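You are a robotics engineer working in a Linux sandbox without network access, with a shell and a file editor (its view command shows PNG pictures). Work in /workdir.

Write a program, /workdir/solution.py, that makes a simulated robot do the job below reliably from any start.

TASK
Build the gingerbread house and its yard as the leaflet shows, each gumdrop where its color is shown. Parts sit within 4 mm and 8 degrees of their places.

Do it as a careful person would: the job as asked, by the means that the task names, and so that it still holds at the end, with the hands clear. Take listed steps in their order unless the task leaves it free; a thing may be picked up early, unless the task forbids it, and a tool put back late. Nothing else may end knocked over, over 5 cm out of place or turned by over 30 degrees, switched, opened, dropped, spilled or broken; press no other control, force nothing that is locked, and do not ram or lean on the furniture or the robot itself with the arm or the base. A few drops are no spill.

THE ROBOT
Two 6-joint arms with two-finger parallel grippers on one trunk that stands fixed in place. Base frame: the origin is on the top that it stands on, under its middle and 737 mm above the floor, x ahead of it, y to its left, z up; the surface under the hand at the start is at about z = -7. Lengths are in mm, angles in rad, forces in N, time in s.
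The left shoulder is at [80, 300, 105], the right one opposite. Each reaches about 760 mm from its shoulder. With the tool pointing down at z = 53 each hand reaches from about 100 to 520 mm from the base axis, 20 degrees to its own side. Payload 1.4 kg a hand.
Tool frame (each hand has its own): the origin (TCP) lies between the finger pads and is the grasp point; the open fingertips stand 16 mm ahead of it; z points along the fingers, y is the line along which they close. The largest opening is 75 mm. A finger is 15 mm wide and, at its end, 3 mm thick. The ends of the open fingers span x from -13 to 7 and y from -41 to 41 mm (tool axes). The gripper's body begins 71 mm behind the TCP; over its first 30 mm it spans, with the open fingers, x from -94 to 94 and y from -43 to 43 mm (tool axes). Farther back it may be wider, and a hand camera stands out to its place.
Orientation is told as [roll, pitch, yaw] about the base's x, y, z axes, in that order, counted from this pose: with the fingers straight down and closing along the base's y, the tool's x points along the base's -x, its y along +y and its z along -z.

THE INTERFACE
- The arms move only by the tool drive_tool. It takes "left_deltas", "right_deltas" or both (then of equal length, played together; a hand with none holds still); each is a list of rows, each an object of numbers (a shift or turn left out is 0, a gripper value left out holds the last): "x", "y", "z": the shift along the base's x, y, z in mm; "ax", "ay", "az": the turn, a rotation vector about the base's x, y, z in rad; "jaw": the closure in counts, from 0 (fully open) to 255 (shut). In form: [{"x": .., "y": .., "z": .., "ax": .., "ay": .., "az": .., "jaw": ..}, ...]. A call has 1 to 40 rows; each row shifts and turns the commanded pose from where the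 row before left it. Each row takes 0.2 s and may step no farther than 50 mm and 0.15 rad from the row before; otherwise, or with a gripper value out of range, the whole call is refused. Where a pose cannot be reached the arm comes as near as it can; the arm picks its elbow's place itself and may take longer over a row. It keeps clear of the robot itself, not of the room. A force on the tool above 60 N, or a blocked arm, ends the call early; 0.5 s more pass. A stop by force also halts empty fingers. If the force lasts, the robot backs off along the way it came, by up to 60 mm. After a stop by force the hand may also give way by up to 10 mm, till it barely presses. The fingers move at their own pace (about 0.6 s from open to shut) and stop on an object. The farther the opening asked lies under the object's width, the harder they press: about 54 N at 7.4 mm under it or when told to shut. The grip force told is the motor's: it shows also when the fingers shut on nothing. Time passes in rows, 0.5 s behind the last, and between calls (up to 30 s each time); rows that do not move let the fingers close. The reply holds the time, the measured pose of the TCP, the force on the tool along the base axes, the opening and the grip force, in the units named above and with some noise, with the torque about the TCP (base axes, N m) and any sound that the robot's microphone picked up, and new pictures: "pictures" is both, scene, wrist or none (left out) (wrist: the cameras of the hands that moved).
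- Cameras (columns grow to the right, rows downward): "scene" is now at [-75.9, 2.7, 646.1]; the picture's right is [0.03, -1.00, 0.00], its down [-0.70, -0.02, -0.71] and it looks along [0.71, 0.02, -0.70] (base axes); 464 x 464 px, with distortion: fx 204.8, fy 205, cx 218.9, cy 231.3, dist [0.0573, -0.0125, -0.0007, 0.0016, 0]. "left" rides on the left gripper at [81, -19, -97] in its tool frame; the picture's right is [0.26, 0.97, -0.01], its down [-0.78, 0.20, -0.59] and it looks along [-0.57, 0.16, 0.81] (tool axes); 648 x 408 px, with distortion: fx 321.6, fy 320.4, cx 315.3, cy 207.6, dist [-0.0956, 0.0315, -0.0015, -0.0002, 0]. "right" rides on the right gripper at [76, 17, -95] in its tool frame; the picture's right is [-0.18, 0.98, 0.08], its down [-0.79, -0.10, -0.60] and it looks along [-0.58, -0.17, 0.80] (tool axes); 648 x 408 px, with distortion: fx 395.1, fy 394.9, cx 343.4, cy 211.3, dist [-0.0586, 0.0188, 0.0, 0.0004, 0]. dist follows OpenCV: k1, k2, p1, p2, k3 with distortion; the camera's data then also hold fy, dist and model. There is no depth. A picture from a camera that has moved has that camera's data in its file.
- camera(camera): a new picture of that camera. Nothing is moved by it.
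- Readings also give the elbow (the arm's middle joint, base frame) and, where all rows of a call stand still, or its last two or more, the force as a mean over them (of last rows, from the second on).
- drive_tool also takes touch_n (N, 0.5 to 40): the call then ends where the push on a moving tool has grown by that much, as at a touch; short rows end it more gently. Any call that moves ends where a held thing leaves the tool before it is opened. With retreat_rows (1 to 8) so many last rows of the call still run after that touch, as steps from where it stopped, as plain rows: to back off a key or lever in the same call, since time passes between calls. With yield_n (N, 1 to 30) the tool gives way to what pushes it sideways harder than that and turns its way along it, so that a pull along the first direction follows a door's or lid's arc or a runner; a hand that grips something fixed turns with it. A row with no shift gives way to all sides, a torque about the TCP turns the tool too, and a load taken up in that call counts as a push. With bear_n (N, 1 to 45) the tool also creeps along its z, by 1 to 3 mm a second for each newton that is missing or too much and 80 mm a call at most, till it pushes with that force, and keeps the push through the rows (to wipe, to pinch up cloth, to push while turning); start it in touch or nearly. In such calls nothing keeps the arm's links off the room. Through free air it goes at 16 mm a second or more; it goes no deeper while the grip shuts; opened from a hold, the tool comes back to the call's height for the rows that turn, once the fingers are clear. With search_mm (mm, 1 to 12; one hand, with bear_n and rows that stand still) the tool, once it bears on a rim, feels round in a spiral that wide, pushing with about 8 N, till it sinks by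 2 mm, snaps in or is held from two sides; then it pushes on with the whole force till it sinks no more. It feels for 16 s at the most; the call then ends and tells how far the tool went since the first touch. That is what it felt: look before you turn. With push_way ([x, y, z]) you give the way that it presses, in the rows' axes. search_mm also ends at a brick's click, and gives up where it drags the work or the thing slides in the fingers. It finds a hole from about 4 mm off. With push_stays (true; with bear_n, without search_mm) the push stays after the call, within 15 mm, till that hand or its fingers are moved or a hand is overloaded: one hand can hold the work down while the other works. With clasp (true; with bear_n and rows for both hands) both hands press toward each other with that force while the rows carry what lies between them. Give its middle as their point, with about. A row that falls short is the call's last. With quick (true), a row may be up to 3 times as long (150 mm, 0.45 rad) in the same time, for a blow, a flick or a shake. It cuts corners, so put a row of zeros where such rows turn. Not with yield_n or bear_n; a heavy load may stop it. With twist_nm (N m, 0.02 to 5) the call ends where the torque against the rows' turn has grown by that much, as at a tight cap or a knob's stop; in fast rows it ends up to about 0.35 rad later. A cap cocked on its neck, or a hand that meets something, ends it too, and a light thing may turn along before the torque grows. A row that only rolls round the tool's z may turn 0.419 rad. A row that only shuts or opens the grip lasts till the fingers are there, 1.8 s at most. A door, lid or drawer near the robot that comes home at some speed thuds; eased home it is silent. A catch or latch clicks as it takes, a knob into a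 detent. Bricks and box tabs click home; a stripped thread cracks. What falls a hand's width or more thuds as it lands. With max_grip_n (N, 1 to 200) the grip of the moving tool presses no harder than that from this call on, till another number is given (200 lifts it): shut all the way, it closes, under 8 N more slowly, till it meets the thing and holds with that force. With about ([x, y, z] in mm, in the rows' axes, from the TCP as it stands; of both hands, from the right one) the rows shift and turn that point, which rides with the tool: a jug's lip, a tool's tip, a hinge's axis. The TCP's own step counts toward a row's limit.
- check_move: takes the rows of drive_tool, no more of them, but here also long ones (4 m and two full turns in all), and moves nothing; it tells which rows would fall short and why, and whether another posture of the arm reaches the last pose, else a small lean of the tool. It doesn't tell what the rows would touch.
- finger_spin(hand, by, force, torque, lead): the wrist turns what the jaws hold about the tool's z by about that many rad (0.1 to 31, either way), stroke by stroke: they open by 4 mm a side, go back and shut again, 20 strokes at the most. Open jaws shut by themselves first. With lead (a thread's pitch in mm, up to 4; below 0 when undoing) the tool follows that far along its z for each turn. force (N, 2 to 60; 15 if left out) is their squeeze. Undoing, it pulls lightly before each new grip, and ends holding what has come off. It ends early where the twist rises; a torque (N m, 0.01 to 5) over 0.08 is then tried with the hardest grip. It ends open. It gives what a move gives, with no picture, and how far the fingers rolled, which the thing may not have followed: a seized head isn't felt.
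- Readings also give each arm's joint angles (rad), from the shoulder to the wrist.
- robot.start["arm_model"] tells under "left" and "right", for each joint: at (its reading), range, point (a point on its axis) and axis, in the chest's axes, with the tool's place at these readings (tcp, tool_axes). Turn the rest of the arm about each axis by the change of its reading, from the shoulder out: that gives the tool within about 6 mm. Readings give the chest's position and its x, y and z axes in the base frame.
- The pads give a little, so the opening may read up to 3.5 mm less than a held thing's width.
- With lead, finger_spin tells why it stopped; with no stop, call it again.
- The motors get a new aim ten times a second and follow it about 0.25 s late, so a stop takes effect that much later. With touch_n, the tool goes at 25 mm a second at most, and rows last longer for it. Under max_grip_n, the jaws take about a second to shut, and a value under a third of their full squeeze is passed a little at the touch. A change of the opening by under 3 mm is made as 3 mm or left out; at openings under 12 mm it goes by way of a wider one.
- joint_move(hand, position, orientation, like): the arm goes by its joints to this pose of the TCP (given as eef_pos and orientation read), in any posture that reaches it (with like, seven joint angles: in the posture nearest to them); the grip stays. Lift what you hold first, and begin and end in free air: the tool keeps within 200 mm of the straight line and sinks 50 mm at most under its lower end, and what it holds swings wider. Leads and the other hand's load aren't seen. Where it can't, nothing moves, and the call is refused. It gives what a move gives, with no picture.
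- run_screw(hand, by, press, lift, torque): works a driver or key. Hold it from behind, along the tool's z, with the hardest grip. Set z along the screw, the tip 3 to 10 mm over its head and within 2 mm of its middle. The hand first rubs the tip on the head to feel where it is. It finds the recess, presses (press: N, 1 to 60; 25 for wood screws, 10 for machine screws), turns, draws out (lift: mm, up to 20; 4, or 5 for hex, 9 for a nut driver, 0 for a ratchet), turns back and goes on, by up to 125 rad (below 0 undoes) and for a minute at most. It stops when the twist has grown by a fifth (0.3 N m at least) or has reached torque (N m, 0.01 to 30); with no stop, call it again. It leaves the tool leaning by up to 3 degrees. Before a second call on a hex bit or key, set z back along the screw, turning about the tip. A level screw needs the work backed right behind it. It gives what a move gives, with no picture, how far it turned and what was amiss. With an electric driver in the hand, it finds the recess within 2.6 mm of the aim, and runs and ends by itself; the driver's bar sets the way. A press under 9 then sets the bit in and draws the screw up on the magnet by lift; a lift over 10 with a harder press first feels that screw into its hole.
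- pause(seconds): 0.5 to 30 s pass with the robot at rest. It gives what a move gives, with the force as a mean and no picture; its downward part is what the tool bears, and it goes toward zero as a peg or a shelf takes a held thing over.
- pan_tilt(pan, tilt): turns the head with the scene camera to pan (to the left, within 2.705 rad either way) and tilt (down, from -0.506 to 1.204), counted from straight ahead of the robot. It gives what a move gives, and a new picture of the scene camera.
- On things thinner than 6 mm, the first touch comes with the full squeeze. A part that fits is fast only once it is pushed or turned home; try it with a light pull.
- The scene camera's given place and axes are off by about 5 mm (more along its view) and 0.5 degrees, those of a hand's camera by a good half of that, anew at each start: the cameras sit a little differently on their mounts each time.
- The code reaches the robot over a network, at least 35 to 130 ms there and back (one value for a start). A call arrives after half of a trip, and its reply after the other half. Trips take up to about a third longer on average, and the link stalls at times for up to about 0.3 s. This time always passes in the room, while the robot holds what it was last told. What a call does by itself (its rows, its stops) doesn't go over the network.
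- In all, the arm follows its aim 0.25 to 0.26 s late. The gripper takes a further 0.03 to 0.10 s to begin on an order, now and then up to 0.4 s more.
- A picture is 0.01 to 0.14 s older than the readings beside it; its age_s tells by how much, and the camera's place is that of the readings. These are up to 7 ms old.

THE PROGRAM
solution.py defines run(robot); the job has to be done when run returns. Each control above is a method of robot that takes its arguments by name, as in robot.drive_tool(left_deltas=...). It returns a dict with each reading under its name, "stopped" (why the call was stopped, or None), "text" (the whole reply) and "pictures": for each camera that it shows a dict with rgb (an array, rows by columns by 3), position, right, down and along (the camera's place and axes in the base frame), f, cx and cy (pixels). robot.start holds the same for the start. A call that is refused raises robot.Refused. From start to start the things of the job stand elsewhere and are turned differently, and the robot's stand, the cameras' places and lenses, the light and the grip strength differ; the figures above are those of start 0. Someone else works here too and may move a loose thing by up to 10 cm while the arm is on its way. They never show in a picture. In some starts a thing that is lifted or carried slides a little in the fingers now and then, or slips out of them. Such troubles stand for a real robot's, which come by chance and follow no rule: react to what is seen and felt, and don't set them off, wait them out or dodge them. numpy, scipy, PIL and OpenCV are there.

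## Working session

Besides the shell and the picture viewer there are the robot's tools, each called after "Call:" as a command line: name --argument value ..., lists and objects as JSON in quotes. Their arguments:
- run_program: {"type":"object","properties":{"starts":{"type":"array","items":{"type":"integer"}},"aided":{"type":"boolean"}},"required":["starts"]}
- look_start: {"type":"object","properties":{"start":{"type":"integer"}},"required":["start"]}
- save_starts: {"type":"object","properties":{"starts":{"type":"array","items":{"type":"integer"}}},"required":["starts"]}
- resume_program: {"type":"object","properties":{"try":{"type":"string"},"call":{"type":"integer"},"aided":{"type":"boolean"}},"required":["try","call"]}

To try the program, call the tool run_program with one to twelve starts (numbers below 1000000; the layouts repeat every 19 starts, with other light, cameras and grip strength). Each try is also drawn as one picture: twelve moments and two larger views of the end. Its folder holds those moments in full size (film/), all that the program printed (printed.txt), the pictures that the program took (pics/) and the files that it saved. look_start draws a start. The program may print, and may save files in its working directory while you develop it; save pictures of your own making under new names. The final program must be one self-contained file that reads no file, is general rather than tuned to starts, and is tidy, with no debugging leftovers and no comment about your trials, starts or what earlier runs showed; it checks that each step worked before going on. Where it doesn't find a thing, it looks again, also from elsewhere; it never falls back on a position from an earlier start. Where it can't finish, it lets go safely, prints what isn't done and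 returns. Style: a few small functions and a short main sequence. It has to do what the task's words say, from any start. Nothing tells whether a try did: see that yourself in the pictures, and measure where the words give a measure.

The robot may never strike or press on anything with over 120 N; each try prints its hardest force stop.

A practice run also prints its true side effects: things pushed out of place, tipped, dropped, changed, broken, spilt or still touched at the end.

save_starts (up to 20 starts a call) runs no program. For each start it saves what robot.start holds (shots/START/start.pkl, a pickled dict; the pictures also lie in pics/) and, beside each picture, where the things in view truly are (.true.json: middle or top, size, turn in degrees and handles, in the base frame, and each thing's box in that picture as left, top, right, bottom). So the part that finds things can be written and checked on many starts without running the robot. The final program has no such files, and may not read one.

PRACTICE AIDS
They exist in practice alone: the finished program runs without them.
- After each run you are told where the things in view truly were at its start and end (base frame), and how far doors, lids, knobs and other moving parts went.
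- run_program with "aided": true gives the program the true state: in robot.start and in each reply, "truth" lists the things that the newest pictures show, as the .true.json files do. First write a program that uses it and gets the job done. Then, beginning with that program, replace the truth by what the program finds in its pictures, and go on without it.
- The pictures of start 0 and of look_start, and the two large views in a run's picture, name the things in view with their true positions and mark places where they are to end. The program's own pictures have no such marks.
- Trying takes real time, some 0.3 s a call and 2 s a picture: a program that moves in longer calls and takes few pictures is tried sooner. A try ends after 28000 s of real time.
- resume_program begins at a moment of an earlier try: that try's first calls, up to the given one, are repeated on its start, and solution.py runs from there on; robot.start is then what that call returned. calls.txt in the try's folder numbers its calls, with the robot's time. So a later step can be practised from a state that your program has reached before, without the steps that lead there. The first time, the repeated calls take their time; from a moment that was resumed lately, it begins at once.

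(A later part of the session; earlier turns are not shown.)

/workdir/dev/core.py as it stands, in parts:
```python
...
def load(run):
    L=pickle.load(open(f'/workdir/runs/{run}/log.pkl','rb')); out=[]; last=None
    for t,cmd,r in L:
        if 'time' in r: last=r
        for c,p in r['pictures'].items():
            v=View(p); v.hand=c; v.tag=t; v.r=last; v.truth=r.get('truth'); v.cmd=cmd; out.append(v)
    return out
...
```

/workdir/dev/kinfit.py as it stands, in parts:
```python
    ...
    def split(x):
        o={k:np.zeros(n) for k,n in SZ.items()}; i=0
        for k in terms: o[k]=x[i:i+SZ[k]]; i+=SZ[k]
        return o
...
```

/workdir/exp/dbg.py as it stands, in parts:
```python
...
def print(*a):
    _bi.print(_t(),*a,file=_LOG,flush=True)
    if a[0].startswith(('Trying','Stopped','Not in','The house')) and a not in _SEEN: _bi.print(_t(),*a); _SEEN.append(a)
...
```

```bash
cd /workdir && ls runs/058_start328 exp && cat runs/058_start328/printed.txt | cut -c1-260 | head -70; cat exp/jaw*.py 2>/dev/null | tail -40
```

```text
exp:
askew.py
common.py
dbg.py
e1.py
e10.py
e11.py
e2.py
e3.py
e4.py
e5.py
e6.py
e7.py
e8.py
e9.py
jaw.py
jaw2.py
lean.py
log.py
probe.py
rec.py

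runs/058_start328:
calls.txt
film
film.png
jaw.pkl
printed.txt
solution.py
29.7
A 29.7>18.2:18.6/0/0.9 29.7>18.1:18.2/2/1.0 30.1>18.0:18.2/1/5.6 29.2>17.9:18.4/1/5.7 29.4>17.8:17.9/3/1.0 29.9>17.7:17.2/11/1.2 29.2>17.6:17.9/3/1.1 29.9>17.5:16.3/47/1.2 29.4>17.4:17.2/11/1.1 29.2>17.3:16.3/49/1.4 29.4>17.2:16.3/49/1.2 29.4>17.1:16.3/50/1.3 
B 29.2>18.2:18.4/1/1.3 29.4>18.1:18.4/0/5.6 29.4>18.0:17.5/9/1.2 29.4>17.9:17.5/10/1.3 29.4>17.8:17.9/3/1.0 29.9>17.7:16.6/42/1.2 29.4>17.6:17.9/3/1.0 29.9>17.5:17.5/11/1.3 29.4>17.4:17.5/10/1.1 29.4>17.3:16.3/48/1.3 29.2>17.2:16.3/49/1.2 29.2>17.1:16.3/49/1.2
D 29.2>18.2:18.4/1/1.0 29.4>18.1:18.4/0/1.1 29.4>18.0:20.5/0/2.0 29.4>17.9:17.5/9/1.4 29.4>17.8:17.9/3/1.4 29.9>17.7:17.5/10/1.4 29.4>17.6:17.9/2/1.2 29.9>17.5:17.5/11/1.4 29.4>17.4:17.2/12/1.5 29.2>17.3:17.2/12/1.4 29.2>17.2:18.4/0/1.9 29.4>17.1:18.4/0/2.0 29
C 29.4>18.2:17.9/2/1.3 29.9>18.1:17.7/4/2.0 29.9>18.0:19.8/0/1.4 29.9>17.9:18.2/2/1.4 30.1>17.8:17.5/10/1.3 29.4>17.7:19.3/0/1.4 29.4>17.6:19.3/0/1.4 29.4>17.5:17.5/10/1.2 29.4>17.4:17.7/6/2.0 29.7>17.3:17.7/6/1.5 29.7>17.2:16.3/48/1.7 29.2>17.1:17.7/6/1.4 29.
import numpy as np, pickle
def run(robot):
    r=robot.start
    side='right'
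    def go(ask,rows=(),opts={},**k):
        nonlocal r
        n=robot.drive_tool(**{side+'_deltas':[{"jaw":float(255*(1-ask/75)),**k},*rows]},**opts)
        print('%.1f ask %.2f -> %.1f/%.1f t%.1f'%(r[side+'_opening'],ask,n[side+'_opening'],n[side+'_grip_force'],n['time']-r['time']),n['stopped']); r=n
    def by(d,**k): go(r[side+'_opening']+d,**k)

def run(robot):
    import pickle
    r=robot.start; side=min(('left','right'),key=lambda s:r[s+'_eef_pos'][2])
    class A(Arm):
        def __init__(s): s.robot,s.side,s.reply,s.held,s.per_mm,s.log=robot,side,r,None,1.0,[]
        def send(s,rows):
            s.reply=robot.drive_tool(**{side+'_deltas':rows}); s.log.append((round(75*(1-rows[-1]['jaw']/255),2),s.opening,s.grip_force))
    arm=A(); out=[]; J=lambda a:{"jaw":float(255*(1-a/75))}
    for i in range(N):
        arm.set_jaws(W+4); arm.send([J(W+7.5),J(W+11),J(W+14.5),J(W+10)]); arm.log=[]
        ok=arm.squeeze(W-1.3,2); out.append(list(arm.log))
        if not ok: break
    pickle.dump(out,open('jaw.pkl','wb'))
    print(len(out),np.histogram([q[-1][2] for q in out],[0,1.2,1.8,2.3,2.8,3.3,3.8,4.3,8,60])[0]); print(out[-1][:20]); print([q[-6:] for q in out if q[-1][2]>6][:3])
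```

```bash
cd /workdir && cat tmp/t76.py tmp/t77.py; timeout 60 python3 tmp/t76.py gumdrop | awk '{print}' | tail -120 | cut -c1-110
```

```text
import glob,re,sys,collections
G=collections.defaultdict(list)
for f in sorted(glob.glob('runs/0[45]*/log.txt')):
    if int(f[5:8])<44: continue
    name=None
    for l in open(f):
        m=re.search(r'INSPECT ([a-z ]+) \[',l)
        if m: name=m.group(1).split()[-1]
        if ' grip ' in l:
            w=l.split('grip ')[1].split()
            G[name].append((float(w[1][1:]),f[5:8]+'_'+f.split('start')[1][:-8],' '.join(w[2:])))
for n in sys.argv[1:]:
    print(n)
    for g in sorted(G[n]): print('  ',*g)
import glob,re,sys,pickle,collections,numpy as np
F={'gable':13,'wall':13,'fence':13,'tree':13,'roof':6,'ridge':9,'chimney':3,'pumpkin':2.5,'gumdrop':2}
G=collections.defaultdict(list)
for d in sorted(glob.glob('runs/05[4-9]*')):
    tr=pickle.load(open(d+'/shots.pkl','rb'))[5]
    for l in open(d+'/log.txt'):
        m=re.search(r'INSPECT ([a-z ]+) \[',l)
        if m: name=m.group(1).split()[-1]
        m=re.search(r'PLAN (\w+) .*hold \[(.*)\] tilts (\d+)',l)
        if m: side=m.group(1); hold=float(m.group(2).split()[2]); tl=m.group(3)
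        if ' grip True' in l:
            n=int(l[1:l.index(']')]); w=l.split('grip ')[1].split(); k=len(w)-2; W=float(w[1][1:])
            first=n-(2*k-1); notch=np.mean([t[3][side+'_opening'] for t in tr[first-5:first] if side+'_opening' in t[3]])
            aim=W-.7-F[name]/7+3*(F[name]<3); out=[]
            for i in range(k):
                aim=notch+round(aim-notch); r=tr[first+2*i][3]
                o=r[side+'_opening']
                if i==k-1 and r[side+'_grip_force']<30: o=np.mean([t[3][side+'_opening'] for t in tr[first+2*i:first+2*i+3] if side+'_opening' in t[3]])
                out.append((aim,o,r[side+'_grip_force'])); aim-=.8
            G[name].append((d[5:8]+d[-3:]+side[0],W,hold,tl,out))
pickle.dump(G,open('tmp/grips.pkl','wb'))
for n in ('chimney','roof','ridge','pumpkin'):
    print(n)
    for r,W,h,tl,out in G[n]: print('  ',r,W,h,tl,*[f'| o-w{o-W:+.2f} o-t{o-a:.2f} F{f}' for a,o,f in out if f>.5])
for n in ('gable','gumdrop'): print(n,*[f'{o-a:.1f}/{f:.0f}' for r,W,h,tl,out in G[n] for a,o,f in out[-1:]])
   15.6 052_204 17.6/0.0 16.5/0.1 15.7/0.4 15.1/2.3
   15.6 052_204 17.8/0.0 17.0/0.0 15.9/0.1 15.4/2.0
   15.6 052_204 18.1/0.1 17.0/0.1 16.2/0.1 15.4/1.3
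   15.6 052_205 17.0/0.0 16.2/0.2 15.1/0.1 14.5/0.9 14.1/3.5
   15.6 052_205 17.2/0.0 16.4/0.1 15.3/0.7 14.7/3.0
   15.6 052_205 17.4/0.0 16.4/0.0 15.5/0.5 14.9/3.0
   15.6 052_205 17.6/0.0 16.6/0.1 15.8/0.4 15.1/2.7
   15.6 052_205 17.8/0.0 16.8/0.0 16.0/1.1 15.3/2.0
   15.6 052_205 17.8/0.0 16.8/0.1 15.8/0.1 14.7/0.0 13.9/0.0 12.8/0.1 11.8/0.0 10.7/0.0
   15.6 052_205 18.1/0.1 17.0/0.0 16.0/0.0 15.3/1.8
   15.6 052_205 18.1/0.2 17.0/0.1 16.0/0.1 14.9/0.0 14.1/0.1 13.0/0.0 12.0/0.1 10.9/0.1
   15.6 052_205 18.3/0.0 17.2/0.0 16.2/0.0 15.3/0.6 14.7/3.2
   15.6 052_205 18.3/0.0 17.2/0.2 16.2/0.1 15.1/0.0 14.3/0.0 13.2/0.0 12.2/0.0 11.1/0.0
   15.6 054_301 17.1/0.0 16.2/0.1 15.3/0.6 15.0/3.1
   15.6 054_301 17.1/0.1 16.2/0.1 15.3/1.2 15.0/3.0
   15.6 054_301 18.0/0.0 16.8/0.2 15.9/0.1 15.3/2.4
   15.6 054_301 18.0/0.0 17.1/0.2 15.9/0.1 15.3/1.8
   15.6 055_312 17.1/0.0 16.1/0.1 15.3/1.0 14.9/3.2
   15.6 055_312 17.3/0.1 16.3/0.2 15.6/1.0 15.1/3.2
   15.6 055_312 17.6/0.1 16.6/0.1 15.6/0.0 15.1/2.3
   15.6 055_312 18.1/0.1 17.1/0.1 16.1/0.1 15.3/1.7
   15.6 057_319 17.1/0.1 16.1/0.1 15.3/1.5
   15.6 057_319 17.2/0.1 16.3/0.0 15.3/0.1 14.2/0.0 13.3/0.2 12.3/0.2 11.2/0.1 10.3/0.0
   15.6 057_319 17.2/0.1 16.3/0.1 15.4/0.9 14.8/2.1
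   15.6 057_319 17.2/0.2 16.2/0.0 15.4/0.9 14.8/3.2
   15.6 057_319 17.6/0.0 16.6/0.2 15.6/0.8 14.8/1.5
   15.6 057_319 17.8/0.0 16.8/0.1 15.8/0.2 15.1/1.1 14.5/3.1
   15.7 048_103 22.1/0.1 18.2/0.1 22.1/0.0 17.2/0.0 22.1/0.2 16.1/0.0 22.1/0.1 15.3/0.8 22.4/0.0 15.1/2.6
   15.7 048_103 22.4/0.0 17.4/0.0 22.4/0.1 16.4/0.0 22.4/0.0 15.6/0.0 22.6/0.1 14.8/2.1
   15.7 048_103 22.9/0.1 17.9/0.0 22.9/0.0 16.9/0.1 22.9/0.0 15.9/0.1 22.9/0.0 15.1/0.7 22.1/0.0 14.3/2.3
   15.7 048_103 22.9/0.1 17.9/0.2 22.9/0.0 16.9/0.1 22.9/0.1 15.9/0.1 22.9/0.0 15.1/1.5
   15.7 053_217 17.3/0.1 16.3/0.0 15.5/1.7
   15.7 053_217 17.4/0.0 16.4/0.2 15.6/0.5 15.0/2.5
   15.7 053_217 17.5/0.1 16.6/0.1 15.6/1.2 14.2/7.3
   15.7 053_217 18.1/0.1 17.2/0.1 16.1/0.1 15.4/1.5
   15.8 048_102 21.6/0.0 17.4/0.2 21.6/0.0 16.5/0.1 21.6/0.0 15.6/0.9 21.6/0.1 15.0/1.6
   15.8 048_102 21.9/0.1 18.0/0.1 21.9/0.0 16.8/0.0 21.9/0.0 15.9/0.0 21.9/0.1 15.0/1.4
   15.8 048_102 22.2/0.1 18.0/0.0 22.2/0.0 17.1/0.0 22.2/0.0 16.2/0.2 21.3/0.0 15.6/1.7
   15.8 048_102 22.2/0.1 18.0/0.0 22.2/0.1 17.1/0.0 22.2/0.0 16.2/0.1 22.2/0.1 15.3/0.7 21.3/0.0 14.7/3.3
   15.8 048_102 22.8/0.0 17.7/0.1 22.8/0.0 16.8/0.0 22.8/0.1 15.9/0.6 22.8/0.1 15.0/1.9
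   15.8 048_102 23.1/0.0 18.0/0.0 23.1/0.0 17.1/0.2 23.1/0.0 15.9/0.2 23.1/0.1 15.3/1.0 22.2/0.1 14.7/2.2
   15.8 048_102 23.1/0.0 18.0/0.1 23.1/0.0 17.1/0.1 23.1/0.1 15.9/0.0 23.1/0.1 15.0/0.1 23.1/0.1 14.1/0.0 23.1
   15.8 053_216 17.3/0.0 16.3/0.0 15.5/0.0 14.5/0.0 13.4/0.2 12.4/0.2 11.4/0.2 10.4/0.1
   15.8 053_216 17.3/0.0 16.3/0.1 15.5/0.0 15.0/2.1
   15.8 053_216 17.3/0.1 16.3/0.0 15.6/1.3
   15.8 053_216 17.3/0.1 16.3/0.1 15.5/0.8 15.0/3.1
   15.8 053_216 17.7/0.0 16.7/0.1 15.6/0.7 15.1/2.1
   15.8 053_216 17.9/0.1 16.8/0.1 16.0/0.0 15.3/1.9
   15.8 053_216 18.0/0.0 17.2/0.1 16.2/0.1 15.5/1.6
   15.8 055_311 17.2/0.0 16.2/0.0 15.8/1.9
   15.8 055_311 17.5/0.0 16.5/0.0 15.5/0.1 14.5/0.2 13.5/0.2 12.5/0.0 11.5/0.0 10.5/0.1
   15.8 055_311 17.5/0.0 16.5/0.0 15.8/0.9 15.2/2.7
   15.8 055_311 17.5/0.1 16.5/0.0 15.8/1.3
   15.8 055_311 17.5/0.1 16.5/0.1 15.5/0.1 14.5/0.1 13.5/0.1 12.5/0.0 11.5/0.1 10.5/0.0
   15.8 055_311 17.8/0.0 16.8/0.1 15.8/0.1 15.2/1.8
   15.8 055_311 17.8/0.0 16.8/0.1 16.0/0.9 15.5/2.8
   15.8 055_311 18.0/0.1 17.0/0.1 16.0/0.1 15.5/1.2 15.0/3.3
   15.8 055_311 18.2/0.1 17.2/0.1 16.2/0.0 15.5/0.9 15.0/2.4
   15.9 050_124 17.4/0.1 16.6/0.0 15.5/0.1 14.7/1.1 14.5/3.5
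   15.9 050_124 17.8/0.1 16.8/0.1 16.0/0.0 14.9/0.0 14.3/2.5
   15.9 050_124 18.1/0.1 17.0/0.0 16.2/0.0 15.5/1.9
   15.9 050_124 18.3/0.0 17.2/0.0 16.2/0.0 15.5/1.6
   15.9 050_124 18.3/0.1 17.2/0.1 16.2/0.0 15.1/0.0 14.3/0.0 13.2/0.1 12.2/0.1 11.1/0.1
   15.9 050_124 18.5/0.1 17.4/0.0 16.4/0.0 15.3/0.2 14.9/2.6
   15.9 052_200 17.3/0.1 16.6/0.0 15.5/1.3
   15.9 052_200 17.6/0.0 16.6/0.2 15.8/0.1 15.1/2.8
   15.9 052_200 17.6/0.1 17.6/0.1 16.6/0.1 14.8/10.5
   15.9 052_200 18.0/0.0 16.9/0.0 15.8/0.1 14.8/0.1 14.0/0.1 13.0/0.1 11.9/0.1 10.8/0.1
   15.9 052_200 18.0/0.0 16.9/0.0 15.8/0.4 15.5/2.4
   15.9 052_200 18.0/0.0 17.3/0.1 16.2/0.1 15.5/2.0
   15.9 052_200 18.4/0.0 17.3/0.1 16.6/0.0 15.8/2.2
   15.9 053_212 17.6/0.0 16.6/0.1 15.6/0.1 14.6/0.0 13.6/0.1 12.6/0.1 11.6/0.0 10.6/0.1
   15.9 053_212 17.6/0.0 16.6/0.1 15.8/1.0 15.4/3.2
   15.9 053_212 17.6/0.0 16.6/0.2 15.7/1.1 15.4/3.1
   15.9 053_212 17.8/0.0 16.7/0.0 16.0/1.0 15.6/3.7
   15.9 053_212 17.8/0.0 16.7/0.1 15.8/0.3 15.4/3.3
   15.9 053_212 18.2/0.1 17.3/0.2 16.3/0.0 15.6/1.3
   15.9 053_212 18.4/0.1 17.3/0.1 16.3/0.1 15.8/2.4
   15.9 056_314 17.4/0.0 16.5/0.0 15.6/0.9 15.2/2.5
   15.9 056_314 17.4/0.0 16.5/0.1 15.6/1.3
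   15.9 056_314 17.6/0.1 16.5/0.1 15.6/1.1 15.2/2.7
   15.9 056_314 17.6/0.1 16.5/0.2 15.8/1.8
   15.9 056_314 17.8/0.1 16.9/0.1 15.8/0.1 15.2/1.3
   15.9 056_314 18.0/0.0 16.9/0.0 16.1/0.0 15.0/0.0 14.1/0.1 13.0/0.0 12.1/0.0 11.0/0.1
   15.9 056_314 18.0/0.0 16.9/0.0 16.1/0.3 15.4/1.4
   15.9 056_314 18.0/0.1 16.9/0.1 16.1/0.8 15.4/2.3
   15.9 056_314 18.0/0.1 17.2/0.0 16.1/0.4 15.4/1.5
   15.9 056_314 18.3/0.0 17.2/0.1 16.3/0.1 15.4/0.9 15.0/3.4
   15.9 056_314 18.3/0.0 17.2/0.1 16.3/0.1 15.4/1.6
   15.9 057_325 17.3/0.0 16.3/0.0 15.7/1.4
   15.9 057_325 17.6/0.0 16.6/0.0 15.7/0.1 15.0/2.6
   15.9 057_325 17.9/0.2 17.0/0.0 16.0/0.5 15.7/2.4
   15.9 057_325 18.2/0.0 17.0/0.1 16.0/0.1 15.4/1.4
   16.0 050_115 17.5/0.0 16.6/0.1 15.6/0.8 15.1/2.4
   16.0 050_115 18.2/0.0 17.3/0.0 16.3/0.0 15.4/1.3
   16.0 050_115 18.2/0.0 17.3/0.2 16.3/0.6 15.6/1.5
   16.0 050_115 18.2/0.1 17.3/0.0 16.3/0.1 15.6/0.7 14.2/8.4
   16.0 050_116 17.8/0.1 16.7/0.2 15.7/0.0 15.1/1.3
   16.0 050_116 18.1/0.0 17.0/0.0 15.9/0.1 15.1/1.0 14.6/3.3
   16.0 050_116 18.1/0.0 17.0/0.0 15.9/0.2 15.4/1.6
   16.0 050_116 18.4/0.1 17.3/0.1 16.2/0.0 15.4/1.5
   16.0 054_305 17.4/0.0 16.5/0.0 15.9/1.9
   16.0 054_305 17.7/0.0 16.8/0.0 15.9/0.8 15.6/2.7
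   16.0 054_305 17.7/0.0 16.8/0.1 15.9/0.9 15.6/2.6
   16.0 054_305 17.7/0.1 16.8/0.0 15.9/0.1 14.7/0.2 13.8/0.1 12.9/0.1 11.7/0.0 10.8/0.0
   16.0 054_305 18.3/0.0 17.4/0.0 16.5/0.0 15.9/1.8
   16.0 054_307 17.7/0.0 16.7/0.1 15.8/0.5 15.5/2.8
   16.0 054_307 17.7/0.1 16.7/0.1 15.8/0.3 15.2/2.9
   16.0 054_307 18.3/0.0 17.1/0.0 16.1/0.1 15.5/1.7
   16.0 054_307 18.3/0.0 17.4/0.1 16.4/0.1 15.5/1.1 15.2/2.7
   16.0 054_307 18.3/0.0 17.4/0.1 16.4/0.4 15.8/1.4
   16.0 054_307 18.3/0.1 17.4/0.0 17.4/0.0 16.4/0.1 14.3/0.1 14.3/0.1 13.3/0.1 11.5/0.1
   16.0 054_307 18.6/0.1 17.4/0.0 16.4/0.1 15.8/0.7 15.2/2.8
   18.4 052_215 20.8/0.0 19.6/0.1 18.4/0.0 17.6/0.1 16.8/0.0 15.6/0.1 14.4/0.0 13.6/0.0
   18.4 052_215 22.8/0.1 20.0/1.0 19.6/3.8
   18.6 048_53 19.2/1.4 22.2/0.0 18.8/3.2 19.8/0.7 19.2/1.8 19.0/0.1 20.0/0.0 18.0/0.0 20.0/0.0 17.0/0.2 20.0/
   18.6 057_319 20.4/0.1 19.3/0.2 18.4/0.1 17.4/0.0 16.3/0.0 15.4/0.1 14.4/0.1 13.3/0.1
   18.6 057_319 20.6/0.1 19.8/1.5
   18.6 057_319 20.8/0.0 19.8/0.2 18.8/0.2 17.8/0.0 16.8/0.2 15.8/0.0 14.8/0.1 13.8/0.1
   18.6 057_319 20.8/0.4 20.1/1.1 19.2/0.7 18.4/1.7
```

```bash
cd /workdir && grep -n " grip \|INSPECT" runs/057_start328/log.txt | cut -c1-150 | grep -B1 " grip " | grep -v "^--" | sed 's/INSPECT \([a-z ]*\).*/\1/' | cut -c1-130 | head -70; cat runs/058_start328/printed.txt | head -3 | cut -c1-700; cat runs/058_start328/solution.py | head -30; timeout 200 python3 tmp/t77.py | cut -c1-900 | sed -n '1,22p;/pumpkin/,$p'
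```

```text
4:[85] gable 
7:[102]    grip True w5.8 5.3/9.1
17:[155] gable 
20:[169]    grip True w5.8 5.3/12.7
28:[206] wall 
31:[223]    grip True w5.8 5.1/13.2
39:[279] wall 
42:[294]    grip True w5.8 5.1/15.6
49:[343] roof 
52:[357]    grip True w17.7 17.7/7.2
61:[398] roof 
64:[413]    grip True w17.7 17.7/5.1 17.5/8.9
72:[446] ridge 
75:[463]    grip True w20.4 20.2/8.9
82:[496] chimney 
85:[515]    grip True w18.1 17.0/49.6
105:[539] chimney 
108:[559]    grip True w18.1 17.9/11.0
115:[607]    grip False w18.1 16.8/0.0 15.9/0.0 15.0/0.0 13.8/0.0 12.9/0.2
118:[614] fence 
121:[630]    grip True w5.8 5.1/17.4
128:[660] fence 
131:[677]    grip True w5.8 5.1/15.3
138:[703] tree 
141:[719]    grip True w5.8 5.1/18.6
148:[746] tree 
151:[765]    grip True w5.8 5.1/17.9
158:[795] pumpkin 
161:[815]    grip True w27.2 29.0/0.0 28.1/0.1 26.9/0.3 26.7/2.9
169:[847] red gumdrop 
172:[870]    grip True w15.0 16.6/0.0 15.6/0.0 14.7/0.4 14.3/2.1
180:[906] green gumdrop 
183:[928]    grip True w15.0 17.2/0.1 16.1/0.0 15.2/0.3 14.5/1.7
188:[963]    grip False w15.0 17.5/0.2 16.6/0.0 15.4/0.1 14.5/0.1 13.6/0.1 12.4/0.1 11.5/0.0 10.6/0.1
190:[971] green gumdrop 
194:[994]    grip True w15.0 17.5/0.0 16.6/0.1 15.4/0.1 14.5/0.2 14.0/1.9
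202:[1025] yellow gumdrop 
206:[1048]    grip True w15.0 17.0/0.0 16.1/0.0 15.0/0.2 14.3/1.2 13.8/1.5
242:[1074] yellow gumdrop 
245:[1105]    grip False w15.0 17.0/0.1 15.9/0.0 15.0/0.1 13.8/0.1 13.8/0.1 12.7/0.0 11.7/0.1 10.8/0.2
29.7
A 29.7>18.2:18.6/0/0.9 29.7>18.1:18.2/2/1.0 30.1>18.0:18.2/1/5.6 29.2>17.9:18.4/1/5.7 29.4>17.8:17.9/3/1.0 29.9>17.7:17.2/11/1.2 29.2>17.6:17.9/3/1.1 29.9>17.5:16.3/47/1.2 29.4>17.4:17.2/11/1.1 29.2>17.3:16.3/49/1.4 29.4>17.2:16.3/49/1.2 29.4>17.1:16.3/50/1.3 29.4>17.0:16.3/49/1.2 29.2>16.9:16.3/49/1.3 29.2>16.8:17.7/6/0.8 29.7>16.7:17.7/6/1.8 29.7>16.6:17.5/11/1.8 29.4>16.5:17.2/11/1.0 29.2>16.4:17.2/14/1.2 29.2>16.3:17.2/13/1.2 29.2>16.2:17.2/13/1.2 29.2>16.1:17.2/13/0.8 29.2>16.0:17.2/13/1.2 29.2>15.9:17.2/17/1.3 29.2>15.8:17.2/16/1.0 29.2>15.7:17.2/18/1.0 29.2>15.6:17.2/18/1.0 29.2>15.5:17.2/19/1.2 29.2>15.4:17.2/19/1.2
B 29.2>18.2:18.4/1/1.3 29.4>18.1:18.4/0/5.6 29.4>18.0:17.5/9/1.2 29.4>17.9:17.5/10/1.3 29.4>17.8:17.9/3/1.0 29.9>17.7:16.6/42/1.2 29.4>17.6:17.9/3/1.0 29.9>17.5:17.5/11/1.3 29.4>17.4:17.5/10/1.1 29.4>17.3:16.3/48/1.3 29.2>17.2:16.3/49/1.2 29.2>17.1:16.3/49/1.2 29.2>17.0:16.6/49/0.8 29.2>16.9:16.3/49/1.6 29.2>16.8:17.7/6/1.9 29.7>16.7:17.7/7/1.7 29.7>16.6:17.5/11/1.7 29.4>16.5:17.5/11/1.8 29.4>16.4:17.2/11/1.1 29.2>16.3:17.2/13/1.3 29.2>16.2:17.2/13/1.2 29.2>16.1:17.2/13/1.2 29.2>16.0:17.2/17/1.3 29.2>15.9:17.2/18/1.3 29.2>15.8:17.2/18/1.3 29.2>15.7:17.2/19/1.0 29.2>15.6:17.2/19/1.1 29.2>15.5:17.2/19/1.2 29.2>15.4:17.2/19/1.2
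import numpy as np, pickle
def run(robot):
    r=robot.start; side='right'; out=[]; rng=np.random.default_rng(0)
    J=lambda a,**k:{"jaw":float(255*(1-a/75)),**k}
    def go(rows,**o):
        nonlocal r
        t=r['time']; r=robot.drive_tool(**{side+'_deltas':rows},**o); return r[side+'_opening'],r[side+'_grip_force'],round(r['time']-t,1)
    wide=r[side+'_opening']; print(wide)
    pats={'A':lambda a:([J(a)],{}),'B':lambda a:([J(a,z=.01)],{}),'D':lambda a:([J(a,z=.01),J(a+1.2,z=-.01)],{}),'C':lambda a:([J(a)],{'max_grip_n':8})}
    for name,p in pats.items():
        line=[]
        for a in np.arange(18.2,15.3,-.1):
            w=go([J(wide)])[0]; rows,o=p(a); res=go(rows,**o); out.append((name,w,a,*res)); line.append('%.1f>%.1f:%.1f/%.0f/%.1f'%(w,a,*res))
        print(name,*line)
    pickle.dump(out,open('jaw.pkl','wb'))Traceback (most recent call last):
  File "/workdir/tmp/t77.py", line 5, in <module>
    tr=pickle.load(open(d+'/shots.pkl','rb'))[5]
                   ~~~~^^^^^^^^^^^^^^^^^^^^^
FileNotFoundError: [Errno 2] No such file or directory: 'runs/058_start328/shots.pkl'
```

```bash
cd /workdir && sed -i "s/glob.glob('runs\/05\[4-9\]\*')/[os.path.dirname(f) for f in glob.glob('runs\/0*\/shots.pkl')]/; s/^import glob,/import os,glob,/" tmp/t77.py && cat > tmp/t78.py <<'E'
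import pickle,sys
tr=pickle.load(open('runs/%s/shots.pkl'%sys.argv[1],'rb'))[5]
for i in range(int(sys.argv[2]),int(sys.argv[3])):
    t=tr[i]
    rows=[v for k,v in t[2].items() if k.endswith('deltas')] if isinstance(t[2],dict) else None
    if not rows: print(i,t[0],str(t[1])[:20]); continue
    side=[k for k in t[2] if k.endswith('deltas')][0][:-7]
    r=t[3]; j=[round(75*(1-q['jaw']/255),2) for q in rows[0] if 'jaw' in q]
    print(i,side,len(rows[0]),j,r.get('time'),r[side+'_opening'],r[side+'_grip_force'],r[side+'_wrist_force'],r['stopped'])
E
python3 - <<'E'
import pickle
tr=pickle.load(open('/workdir/runs/057_start328/shots.pkl','rb'))[5]
print([str(x)[:200] for x in tr[1040]])
E
timeout 200 python3 tmp/t77.py | cut -c1-1200
```

```text
['drive_tool', 'take yellow gumdrop', '{}', '{\'stopped\': None, \'text\': "time: 1884.5\\nleft_eef_pos: [318.2, 337.4, 277.9]\\nleft_orientation: [0.005, -0.646, 0.151]\\nleft_wrist_force: [-0.1, 0.0, -0.4]\\nleft_mean force: [0.17, 0.35, -0.08]\\nleft_']Traceback (most recent call last):
  File "/workdir/tmp/t77.py", line 5, in <module>
    tr=pickle.load(open(d+'/shots.pkl','rb'))[5]
       ~~~~~~~~~~~~~~~~~~~~~~~~~~~~~~~~~~~~~~^^^
IndexError: tuple index out of range
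```

```bash
cd /workdir && ls runs/*/shots.pkl | tr '\n' ' '; sed -i "s/runs\/0\*\/shots.pkl/runs\/0[56]*\/shots.pkl/" tmp/t77.py; cat exp/dbg.py | head -60; sed -n 202,245p runs/057_start328/log.txt | cut -c1-170
```

```text
runs/012_start22/shots.pkl runs/013_start0/shots.pkl runs/013_start22/shots.pkl runs/013_start36/shots.pkl runs/013_start6/shots.pkl runs/013_start8/shots.pkl runs/013_start9/shots.pkl runs/014_start22/shots.pkl runs/015_start39/shots.pkl runs/018_start8/shots.pkl runs/019_start39/shots.pkl runs/019_start8/shots.pkl runs/029_start45/shots.pkl runs/054_start222/shots.pkl runs/054_start301/shots.pkl runs/054_start302/shots.pkl runs/054_start303/shots.pkl runs/054_start305/shots.pkl runs/054_start307/shots.pkl runs/055_start310/shots.pkl runs/055_start311/shots.pkl runs/055_start312/shots.pkl runs/055_start313/shots.pkl runs/056_start314/shots.pkl runs/056_start315/shots.pkl runs/056_start316/shots.pkl runs/056_start317/shots.pkl runs/057_start318/shots.pkl runs/057_start319/shots.pkl runs/057_start323/shots.pkl runs/057_start325/shots.pkl runs/057_start327/shots.pkl runs/057_start328/shots.pkl 

import pickle as _pk, time as _time, builtins as _bi, traceback as _tb
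_LOG=open('log.txt','w')
def print(*a):
    _bi.print(_t(),*a,file=_LOG,flush=True)
    if a[0].startswith(('Trying','Stopped','Not in','The house')) and a not in _SEEN: _bi.print(_t(),*a); _SEEN.append(a)
_SEEN=[]
class Rec:
    def __init__(s, robot): s._r=robot; s.start=s.last=robot.start; s.Refused=robot.Refused; s.n=0; s.tr=[]
    def __getattr__(s,name):
        def f(**kw):
            s.last=r=getattr(s._r,name)(**kw); s.n+=1
            s.tr.append((name,TAG[0],{k:v for k,v in kw.items() if 'deltas' not in k},{k:v for k,v in r.items() if k not in('pictures','truth')}))
            for l in r['text'].split('\n'):
                if 'sound' in l.lower() or 'thud' in l: print('  SOUND',l[:150])
            return r
        return f
np.set_printoptions(precision=1,suppress=True,linewidth=170)
SHOTS=[]; TAG=['cake']; BENCH=None; ROBOT=None
def _t(): return f"[{ROBOT.n}]"
def fmt(s): return '('+' '.join(f'{x:.1f}' for x in s[:3])+' | '+' '.join(f'{x:.1f}' for x in np.degrees(s[3:]))+')'
def _tilt(f): return np.degrees(np.arccos(np.clip(f[2,2],-1,1)))
def _wrap(name,tag=None,after=None):
    f=globals()[name]
    def g(*a,**k):
        old=TAG[0]
        if tag: TAG[0]=tag(*a) if callable(tag) else tag
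        try: r=f(*a,**k)
        finally: TAG[0]=old
        if after: after(r,*a)
        return r
    globals()[name]=g
def _meth(cls,name,after):
    f=getattr(cls,name)
    def g(*a,**k):
        r=f(*a,**k); after(r,*a); return r
    setattr(cls,name,g)
_wrap('find_parts','survey',lambda r,b,*a:print('FOUND',len(b.parts),'pictures',len(SHOTS),b.parts[-1].shape.name,b.parts[-1].middle))
_wrap('read_leaflet','leaflet',lambda r,b:print('leaflet',r))
_wrap('inspect',lambda b,p,*a:'inspect '+p.shape.name)
_wrap('refind',None,lambda r,p,*a:print('INSPECT',p.shape.name,r.middle,'moved %.1f tilt %.0f q%.2f m%.2f'%(norm(r.middle-p.middle),_tilt(r.pose),r.fit.quality,r.match)))
_wrap('follow_cake','follow'); _wrap('cake_shift',None,lambda r,v,*a:print('cake',v.arm.side[0],'q%.2f'%r[0],fmt(r[1]),'trim',*[fmt(a.trimmed) for a in BENCH.arms])); _meth(Bench,'rebase',lambda r,b,s:print('REBASE',fmt(twist(s))))
_wrap('review','check'); _wrap('take',lambda b,p,*a:'take '+p.shape.name); _wrap('put',lambda b,a,*r:'put '+a.held.shape.name)
_wrap('plan_move',None,lambda l,b,p,g:print('  PLAN',l.arm.side,'cost %.1f'%l.cost,'to',l.end[:3,3],'hold',l.hold[:3,3],'tilts %.0f %.0f'%(180-_tilt(p.pose@l.hold),180-_tilt(l.end@l.hold))))
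def _sits(r,p,g):
    o=inv(g)@p.pose; d=p.middle-carry(g,p.shape.middle)[0]
    if norm(d)<30: print('  SITS',p.shape.name,r,d,'tilt %.1f yaw %.1f'%(_tilt(o),np.degrees(np.arctan(o[1,0]/o[0,0]))))
_wrap('sits',None,_sits)
def _b(r,s,*a):
    global BENCH
    BENCH=s
_meth(Bench,'__init__',_b)
def _p(v,arm):
    r=ROBOT.last; o=BENCH.other(arm)
    SHOTS.append(dict(tag=TAG[0],call=ROBOT.n,side=arm.side,picture=r['pictures'][arm.side],pose=v.pose,opening=arm.opening,truth=r.get('truth'),joints=v.joints,ojoints=o.true_joints,oopen=o.opening,parts=[(p.shape.name,p.pose) for p in BENCH.parts]))
    v.index=len(SHOTS)-1; v.arm=arm
_meth(Arm,'picture',_p)
_meth(Arm,'send',lambda ok,arm,*a: ok and print('  STOP',arm.side,arm.reply['stopped'],[l[:230] for l in arm.reply['text'].split('\n') if not l.startswith(('left_','right_','chest','head','time','truth')) and 'joints allow' not in l]))
_sq=Arm.squeeze
[1025] INSPECT yellow gumdrop [189.9 -88.2   1.9] moved 1.4 tilt 0 q0.74 m0.80
[1025]   PLAN right cost 1.7 to [-84.8  19.2   0. ] hold [-1.6  1.6 23.5] tilts 20 20
[1033]    judge 1 (0.4 -0.0 0.0 | -0.0 0.0 0.0) q0.68 m0.54
[1048]   STOP right stopped in row 1 (right hand): the held thing left the tool; the commanded pose is now the measured one ['stopped in row 1 (right hand): the held thin
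[1048]    grip True w15.0 17.0/0.0 16.1/0.0 15.0/0.2 14.3/1.2 13.8/1.5
[1050]    judge 1 (-0.1 -0.1 -0.1 | -0.0 0.0 -0.0) q0.13 m0.00
[1052] Trying again: the yellow gumdrop slipped out of the fingers.
[1055] cake l q0.59 (-0.8 -1.1 0.0 | -0.0 -0.0 -0.2) trim (-0.2 0.1 0.1 | -0.0 0.1 -0.0) (0.0 0.0 0.0 | 0.0 0.0 0.0)
[1064]    judge 4 (-1.3 0.5 0.8 | -0.4 0.5 -0.3) q0.57 m0.31
[1064]   SITS gable True [-0.7  0.5  0.4] tilt 0.7 yaw 0.4
[1064]    judge 4 (-0.5 0.7 0.1 | 0.1 0.3 0.2) q0.59 m0.22
[1064]   SITS gable True [-0.1  0.4  0.1] tilt 0.7 yaw 0.2
[1064]    judge 4 (-0.1 -0.0 0.2 | -0.4 0.1 0.4) q0.64 m0.07
[1064]   SITS wall True [-0.2  0.1  0.7] tilt 0.6 yaw 0.2
[1064]    judge 4 (-0.4 -0.5 0.7 | -0.8 -0.2 0.4) q0.50 m0.03
[1064]   SITS wall True [-0.5  0.   1.2] tilt 0.4 yaw 0.3
[1064]    judge 4 (-0.3 0.2 0.2 | 0.0 -0.0 -0.3) q0.73 m0.01
[1064]   SITS roof True [-0.2  0.9  0. ] tilt 1.0 yaw -0.1
[1064]    judge 4 (-0.1 -0.1 0.6 | 0.1 0.3 0.2) q0.75 m0.21
[1064]   SITS roof True [0.  0.1 0.4] tilt 0.4 yaw 0.1
[1064]    judge 4 (0.9 1.0 0.7 | -0.4 -0.8 -0.2) q0.60 m0.07
[1064]   SITS ridge True [0.6 0.7 0.8] tilt 0.8 yaw -0.2
[1064]    judge 4 (0.5 -0.2 0.0 | 0.1 0.0 0.0) q0.33 m0.05
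[1064]   SITS chimney True [0.5 0.9 0.4] tilt 0.2 yaw 59.9
[1064]    judge 4 (-0.2 0.3 -0.4 | 0.3 0.0 -0.2) q0.56 m0.41
[1064]   SITS fence True [ 0.1 -0.  -0.6] tilt 0.3 yaw -0.5
[1064]    judge 4 (-0.0 0.3 -0.6 | -0.4 0.5 0.4) q0.61 m0.44
[1064]   SITS fence True [ 0.3  0.  -0.1] tilt 0.4 yaw 0.2
[1064]    judge 4 (-0.5 -1.4 0.0 | -0.5 0.5 -1.4) q0.52 m0.58
[1064]   SITS tree True [ 0.6 -1.1 -0.4] tilt 0.5 yaw 1.9
[1064]    judge 4 (-0.7 0.6 -0.3 | 0.1 0.2 1.8) q0.48 m0.36
[1064]   SITS tree True [ 0.5  0.8 -0.2] tilt 1.0 yaw -1.0
[1064]    judge 4 (-0.1 -0.2 0.2 | 0.3 -0.6 -0.0) q0.53 m0.52
[1064]   SITS pumpkin True [-0.6  0.1  0.2] tilt 1.5 yaw -15.0
[1064]    judge 4 (0.2 0.1 0.3 | -0.1 -0.1 -0.0) q0.55 m0.44
[1064]   SITS red gumdrop True [ 0.1  1.  -0.3] tilt 0.2 yaw 59.9
[1064]    judge 4 (0.1 -0.3 -0.3 | 0.1 0.2 -0.0) q0.56 m0.56
[1064]   SITS green gumdrop True [ 0.8 -0.1  0.1] tilt 0.5 yaw 89.9
[1066] cake r q0.62 (-0.2 -0.1 0.0 | -0.0 0.0 -0.0) trim (-0.2 0.4 0.1 | 0.0 -0.1 0.0) (-2.8 -0.2 0.2 | 0.0 0.0 -0.3)
[1071] INSPECT yellow gumdrop [193.2 -88.8  -2.7] moved 9.7 tilt 63 q0.31 m0.37
[1074] INSPECT yellow gumdrop [191.4 -86.3  -1.7] moved 3.3 tilt 50 q0.38 m0.45
[1074]   PLAN right cost 6.2 to [-84.8  19.2   0. ] hold [-0.  -8.9 22. ] tilts 22 50
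[1081]    judge 1 (0.4 -0.1 0.0 | -0.0 -0.0 0.0) q0.20 m0.27
[1105]    grip False w15.0 17.0/0.1 15.9/0.0 15.0/0.1 13.8/0.1 13.8/0.1 12.7/0.0 11.7/0.1 10.8/0.2
```

```bash
cd /workdir && timeout 250 python3 tmp/t77.py | cut -c1-1200
```

```text
chimney
   054222r 18.2 37.8 20 | o-w-0.20 o-t1.10 F5.2
   054301r 18.8 33.7 20 | o-w-0.20 o-t0.90 F4.4
   054302r 18.1 39.1 20 | o-w-0.10 o-t0.90 F4.6
   054303r 18.6 33.7 20 | o-w-0.10 o-t1.00 F4.2
   054305r 19.3 33.7 20 | o-w-0.10 o-t0.80 F4.3
   054307r 19.3 34.4 10 | o-w-0.40 o-t0.50 F3.0
   057319r 18.8 33.7 20 | o-w-0.40 o-t0.60 F2.8
   057323r 18.0 37.8 20 | o-w-0.10 o-t1.00 F5.1
   057325r 19.2 37.8 20 | o-w+0.00 o-t1.10 F5.7
   057327r 18.2 37.8 20 | o-w-0.30 o-t0.80 F5.1
   057328r 18.1 37.8 20 | o-w-1.10 o-t-0.10 F49.6
   057328r 18.1 36.8 30 | o-w-0.20 o-t1.00 F11.0
roof
   054222l 17.7 25.9 30 | o-w-0.40 o-t1.10 F5.4
   054222r 17.7 25.0 0 | o-w-0.40 o-t1.40 F8.1
   054301l 18.3 24.9 40 | o-w-0.60 o-t0.60 F8.1
   054301r 18.3 25.0 0 | o-w-0.60 o-t1.30 F7.8
   054302l 17.6 24.9 40 | o-w+0.00 o-t1.40 F7.4
   054302r 17.6 25.0 0 | o-w-0.10 o-t1.50 F7.3
   054303r 18.1 24.9 40 | o-w-0.30 o-t1.50 F8.0
   054303r 18.1 25.0 0 | o-w-0.30 o-t1.00 F5.4
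   054305l 18.8 23.8 20 | o-w-0.20 o-t1.20 F6.5
   054305r 18.8 25.0 0 | o-w-0.20 o-t1.80 F8.3
   054307r 18.8 24.9 40 | o-w-0.20 o-t1.20 F6.4
   054307r 18.8 25.0 0 | o-w-0.20 o-t1.20 F5.6
   057319l 18.3 24.9 40 | o-w+0.00 o-t1.10 F4.7 | o-w-0.30 o-t1.80 F9.2
   057319r 18.3 25.0 0 | o-w-0.20 o-t1.50 F7.6
   057323l 17.5 25.9 30 | o-w-0.50 o-t1.00 F6.4
   057323r 17.5 25.0 0 | o-w-0.50 o-t0.80 F4.5 | o-w-0.90 o-t1.40 F7.8
   057325r 18.7 23.6 50 | o-w-0.50 o-t1.40 F8.1
   057325r 18.7 25.0 0 | o-w-0.50 o-t1.10 F7.2
   057327l 17.7 25.9 30 | o-w-0.20 o-t1.50 F7.9
   057327r 17.7 25.0 0 | o-w-0.20 o-t1.30 F6.7
   057328r 17.7 23.6 50 | o-w+0.00 o-t1.50 F7.2
   057328r 17.7 25.0 0 | o-w+0.00 o-t2.00 F5.1 | o-w-0.20 o-t2.80 F8.9
ridge
   054222r 20.4 20.8 20 | o-w-0.30 o-t1.90 F9.6
   054301r 21.1 20.8 20 | o-w-0.40 o-t2.00 F11.7
   054302r 20.3 20.8 20 | o-w-0.10 o-t1.80 F8.5
   054303r 20.9 20.8 20 | o-w-0.40 o-t1.70 F9.6
   054305r 21.7 20.3 30 | o-w-0.40 o-t2.00 F9.9
   054307r 21.7 20.8 20 | o-w-0.30 o-t1.70 F9.0
   057319r 21.1 20.8 20 | o-w-0.30 o-t1.70 F9.8
   057323r 20.2 20.3 30 | o-w-0.20 o-t1.60 F7.8 | o-w-0.90 o-t1.90 F10.0
   057323r 20.2 22.0 20 | o-w-0.20 o-t2.10 F11.3
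   057325r 21.6 20.8 20 | o-w-0.50 o-t1.90 F11.7
   057327r 20.5 20.3 30 | o-w-0.50 o-t1.60 F9.2
   057328r 20.4 20.8 20 | o-w-0.20 o-t1.80 F8.9
pumpkin
   054222r 27.2 24.9 10 | o-w-0.30 o-t0.20 F0.8 | o-w-0.30 o-t1.20 F3.9
   054301r 28.1 23.9 40 | o-w-1.10 o-t0.80 F2.7
   054302r 27.0 24.5 7 | o-w-0.50 o-t0.30 F1.4 | o-w-0.90 o-t0.90 F4.3
   054303r 27.9 24.5 10 | o-w-0.40 o-t0.20 F1.1 | o-w-0.60 o-t1.00 F3.6
   054305r 29.0 24.2 20 | o-w-0.20 o-t0.30 F0.6 | o-w-0.50 o-t1.00 F3.1
   054307r 28.9 24.5 10 | o-w-1.00 o-t0.50 F2.1
   055310r 28.0 22.5 0 | o-w-1.00 o-t-0.40 F2.5
   055311r 28.6 22.5 0 | o-w-0.80 o-t0.80 F3.6
   055312r 28.2 22.1 10 | o-w-0.60 o-t0.60 F2.8
   055313r 27.6 24.5 0 | o-w-0.40 o-t0.70 F3.5
   056314r 28.6 22.5 0 | o-w-0.70 o-t0.60 F3.2
   056315r 27.8 22.5 0 | o-w-0.50 o-t0.50 F2.9
   056316r 27.7 22.9 20 | o-w-1.20 o-t0.50 F3.2
   056317r 27.2 23.4 30 | o-w-0.10 o-t0.10 F0.9 | o-w-0.50 o-t0.70 F3.6
   057319r 28.2 24.5 10 | o-w-1.10 o-t0.70 F3.4
   057323r 26.9 23.4 30 | o-w-0.40 o-t0.50 F2.5
   057325r 28.8 24.5 8 | o-w-0.30 o-t0.10 F1.1 | o-w-0.60 o-t0.80 F3.3
   057327r 27.3 23.4 30 | o-w-0.80 o-t0.30 F1.7 | o-w-1.10 o-t1.00 F3.6
   057328r 27.2 24.5 10 | o-w-0.50 o-t0.70 F2.9
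gable 1.7/52 3.1/14 1.6/10 1.7/14 1.9/9 2.5/16 1.2/13 2.7/16 1.9/12 1.9/11 1.5/14 1.9/13 2.1/14 2.0/14 2.0/14 2.0/14 1.8/13 2.1/15 2.1/13 2.3/9 2.5/9 2.1/13
gumdrop 0.2/2 0.4/3 0.5/2 0.8/2 0.5/2 0.8/3 0.2/2 0.8/3 0.4/1 0.7/3 0.8/3 1.0/3 0.9/3 0.2/2 0.4/2 0.5/1 0.4/2 0.8/3 -0.6/2 0.8/3 0.5/3 0.6/1 0.8/3 0.8/3 0.4/2 0.8/3 0.2/2 0.2/2 0.5/2 0.2/2 0.8/3 0.6/2 0.7/3 0.3/1 0.4/2 -0.4/2 0.7/3 0.8/2 1.0/3 0.5/2 0.2/2 0.8/3 -0.2/3 0.5/1 -0.3/3 0.5/3 0.5/3 0.9/4 0.2/1 0.1/2 0.4/2 -0.7/1 0.7/3 0.7/3 0.4/1 -0.1/2 0.3/2 0.3/2 0.3/2 0.3/2 -0.3/2 0.6/2 0.2/2 0.5/2 0.1/2 0.8/3 -0.7/1 0.8/3 -0.7/2 1.5/3 0.5/2 0.2/2 0.8/2 0.8/3 -0.8/2 0.6/3 0.5/2 0.6/2 0.4/2 0.7/3 0.2/2 -0.3/2 0.2/2 0.5/2 0.5/2 0.5/2 0.7/2 0.7/2 0.4/3 0.4/1 -0.6/1 0.4/2 0.2/2 0.5/2 0.4/2 -0.2/2 0.2/2 0.5/2 0.9/2
```

```bash
cd /workdir && cat > tmp/t79.py <<'E'
import os,glob,re,pickle,collections,numpy as np
G=collections.defaultdict(list)
for f in sorted(glob.glob('runs/0[56]*/shots.pkl')):
    d=os.path.dirname(f); tr=pickle.load(open(f,'rb'))[5]
    for l in open(d+'/log.txt'):
        m=re.search(r'INSPECT ([a-z ]+) \[',l)
        if m: name=m.group(1).split()[-1]
        m=re.search(r'PLAN (\w+) ',l)
        if m: side=m.group(1)
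        if ' grip True' in l and name in('gumdrop','pumpkin','chimney'):
            n=int(l[1:l.index(']')]); F=[]; o=tr[n-1][3][side+'_opening']
            for t in tr[n-1:n+80]:
                r=t[3]
                if side+'_opening' not in r: continue
                if r[side+'_opening']>o+2: break
                F.append(r[side+'_grip_force'])
            G[name].append((F[0],np.median(F[1:]) if len(F)>1 else -1,min(F),d[5:8]+'_'+d[-3:]))
for n in G:
    print(n,*['%.1f>%.1f(%.1f)'%g[:3]+('!'+g[3] if g[2]<.5 else '') for g in sorted(G[n])])
E
timeout 280 python3 tmp/t79.py; python3 tmp/t76.py gumdrop pumpkin | awk '$2>="052"{n=NF; split($n,a,"/"); split($(n-1),b,"/"); if(a[2]>1.2) print b[2], a[2]}' | sort -n | awk '{s[$1]=s[$1]" "$2} END{for(k in s) print k":"s[k]}' | sort -n
```

```text
chimney 2.8>3.1(2.6) 3.0>2.6(2.0) 4.2>4.6(3.9) 4.3>3.9(3.3) 4.4>4.1(4.0) 4.6>5.0(4.4) 5.1>4.7(4.3) 5.1>4.9(4.7) 5.2>4.9(3.9) 5.7>6.2(5.7) 11.0>11.1(10.4) 49.6>9.1(0.0)!057_328
pumpkin 2.1>2.5(2.0) 2.5>2.4(2.1) 2.5>2.7(2.1) 2.7>3.3(2.7) 2.8>2.7(2.3) 2.9>3.0(2.6) 2.9>3.1(2.4) 3.1>3.4(2.7) 3.2>2.8(2.4) 3.2>3.6(3.1) 3.3>3.2(2.6) 3.4>3.5(2.9) 3.5>3.6(3.0) 3.6>3.3(2.7) 3.6>3.4(2.9) 3.6>3.6(2.7) 3.6>3.8(3.5) 3.9>3.8(3.5) 4.3>3.5(3.1)
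gumdrop 1.3>0.7(0.1)!056_314 1.3>1.1(0.7) 1.3>1.4(1.0) 1.3>1.8(1.3) 1.4>1.2(0.7) 1.4>1.2(0.7) 1.4>1.5(1.0) 1.4>1.7(1.0) 1.4>1.7(1.3) 1.4>1.7(1.3) 1.4>2.3(1.4) 1.5>0.1(0.1)!057_328 1.5>0.9(0.5) 1.5>1.2(0.6) 1.5>1.2(0.6) 1.5>1.3(0.8) 1.5>1.3(0.3)!057_327 1.5>1.4(1.1) 1.5>1.4(1.1) 1.5>1.6(1.3) 1.5>1.7(1.1) 1.5>2.0(1.5) 1.6>1.2(0.9) 1.6>1.4(1.0) 1.6>1.7(1.4) 1.6>1.8(1.2) 1.6>1.9(1.4) 1.7>1.2(0.9) 1.7>1.4(1.2) 1.7>1.5(1.0) 1.7>1.5(1.4) 1.7>1.6(0.9) 1.7>1.9(1.2) 1.8>1.0(0.8) 1.8>1.4(1.1) 1.8>1.6(0.8) 1.8>1.6(1.1) 1.8>1.6(1.3) 1.8>1.8(1.2) 1.8>2.5(1.8) 1.9>1.4(1.0) 1.9>1.7(1.1) 1.9>1.8(1.3) 1.9>2.1(1.9) 1.9>2.2(1.9) 1.9>2.3(1.8) 1.9>2.3(1.8) 2.0>1.6(1.4) 2.0>2.0(1.4) 2.1>2.0(1.3) 2.1>2.0(1.5) 2.1>2.0(1.7) 2.2>2.3(1.8) 2.2>2.5(2.0) 2.2>2.6(1.9) 2.3>1.7(1.4) 2.3>2.3(1.9) 2.3>2.4(1.9) 2.3>2.5(2.0) 2.3>2.7(2.0) 2.4>1.9(1.5) 2.4>2.3(1.8) 2.4>2.4(1.5) 2.4>2.5(2.0) 2.4>2.5(1.8) 2.4>3.0(2.2) 2.5>2.5(2.1) 2.6>2.5(2.0) 2.6>2.6(2.3) 2.6>2.7(2.0) 2.6>2.8(2.4) 2.6>2.8(2.4) 2.6>3.1(2.4) 2.7>2.4(2.1) 2.7>2.5(2.4) 2.7>2.7(2.0) 2.7>2.7(2.3) 2.7>2.8(2.3) 2.7>3.0(2.7) 2.8>2.5(2.0) 2.8>2.7(2.4) 2.8>2.8(2.4) 2.8>2.8(2.5) 2.9>2.5(1.9) 2.9>2.6(2.0) 2.9>2.7(2.4) 2.9>2.8(2.4) 2.9>3.0(2.6) 3.0>3.1(2.9) 3.1>2.6(1.9) 3.1>2.6(2.4) 3.1>2.8(2.2) 3.1>3.3(2.8) 3.2>2.9(2.5) 3.2>2.9(2.6) 3.2>3.1(2.9) 3.3>3.3(2.9) 3.4>3.0(2.4) 4.0>3.7(2.7)
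0.0: 1.3 1.3 1.3 1.3 1.4 1.4 1.4 1.4 1.5 1.5 1.5 1.6 1.7 1.8 1.8 1.8 1.8 1.8 1.9 1.9 1.9 2.0 2.1 2.1 2.2 2.2 2.3 2.3 2.3 2.6 2.6 2.9 2.9 3.1
0.1: 1.3 1.3 1.3 1.3 1.3 1.4 1.4 1.4 1.5 1.5 1.5 1.5 1.5 1.5 1.6 1.6 1.6 1.6 1.7 1.7 1.7 1.7 1.7 1.8 1.8 1.8 1.8 1.8 1.9 1.9 10.5 2.0 2.0 2.0 2.0 2.1 2.2 2.3 2.4 2.4 2.5 2.6 2.6 2.7 2.8 2.9 3.0 3.0 3.1 3.2 3.2 3.5
0.2: 1.5 1.6 1.8 1.8 1.9 2.8 2.8 3.1
0.3: 1.4 1.7 1.7 2.0 2.7 2.9 2.9 3.3
0.4: 1.4 1.5 2.1 2.1 2.2 2.3 2.4 2.4 2.5 2.7 3.6 3.6
0.5: 2.4 2.4 2.5 2.7 2.8 2.8 2.9 3.0 3.4 3.8
0.6: 1.6 2.4 2.9 3.0 3.1 3.1 3.2
0.7: 1.7 2.1 2.6 2.8 3.0
0.8: 1.5 1.9 2.3 2.4 2.4 2.7 2.8 3.1 3.7 3.9
0.9: 1.9 2.1 2.4 2.5 2.6 2.7 2.7 2.8 3.2 3.4 3.5 3.6
1.0: 2.3 2.3 2.4 2.6 2.6 2.9 3.2 3.2 3.2 3.7 3.8 4.0
1.1: 2.0 2.6 2.7 2.7 3.1 3.1 3.3 3.5 3.6 3.9
1.2: 1.5 1.9 2.9 2.9 3.0 3.3 7.3
1.3: 4.2
1.4: 3.9 4.3
1.7: 3.6 4.1
```

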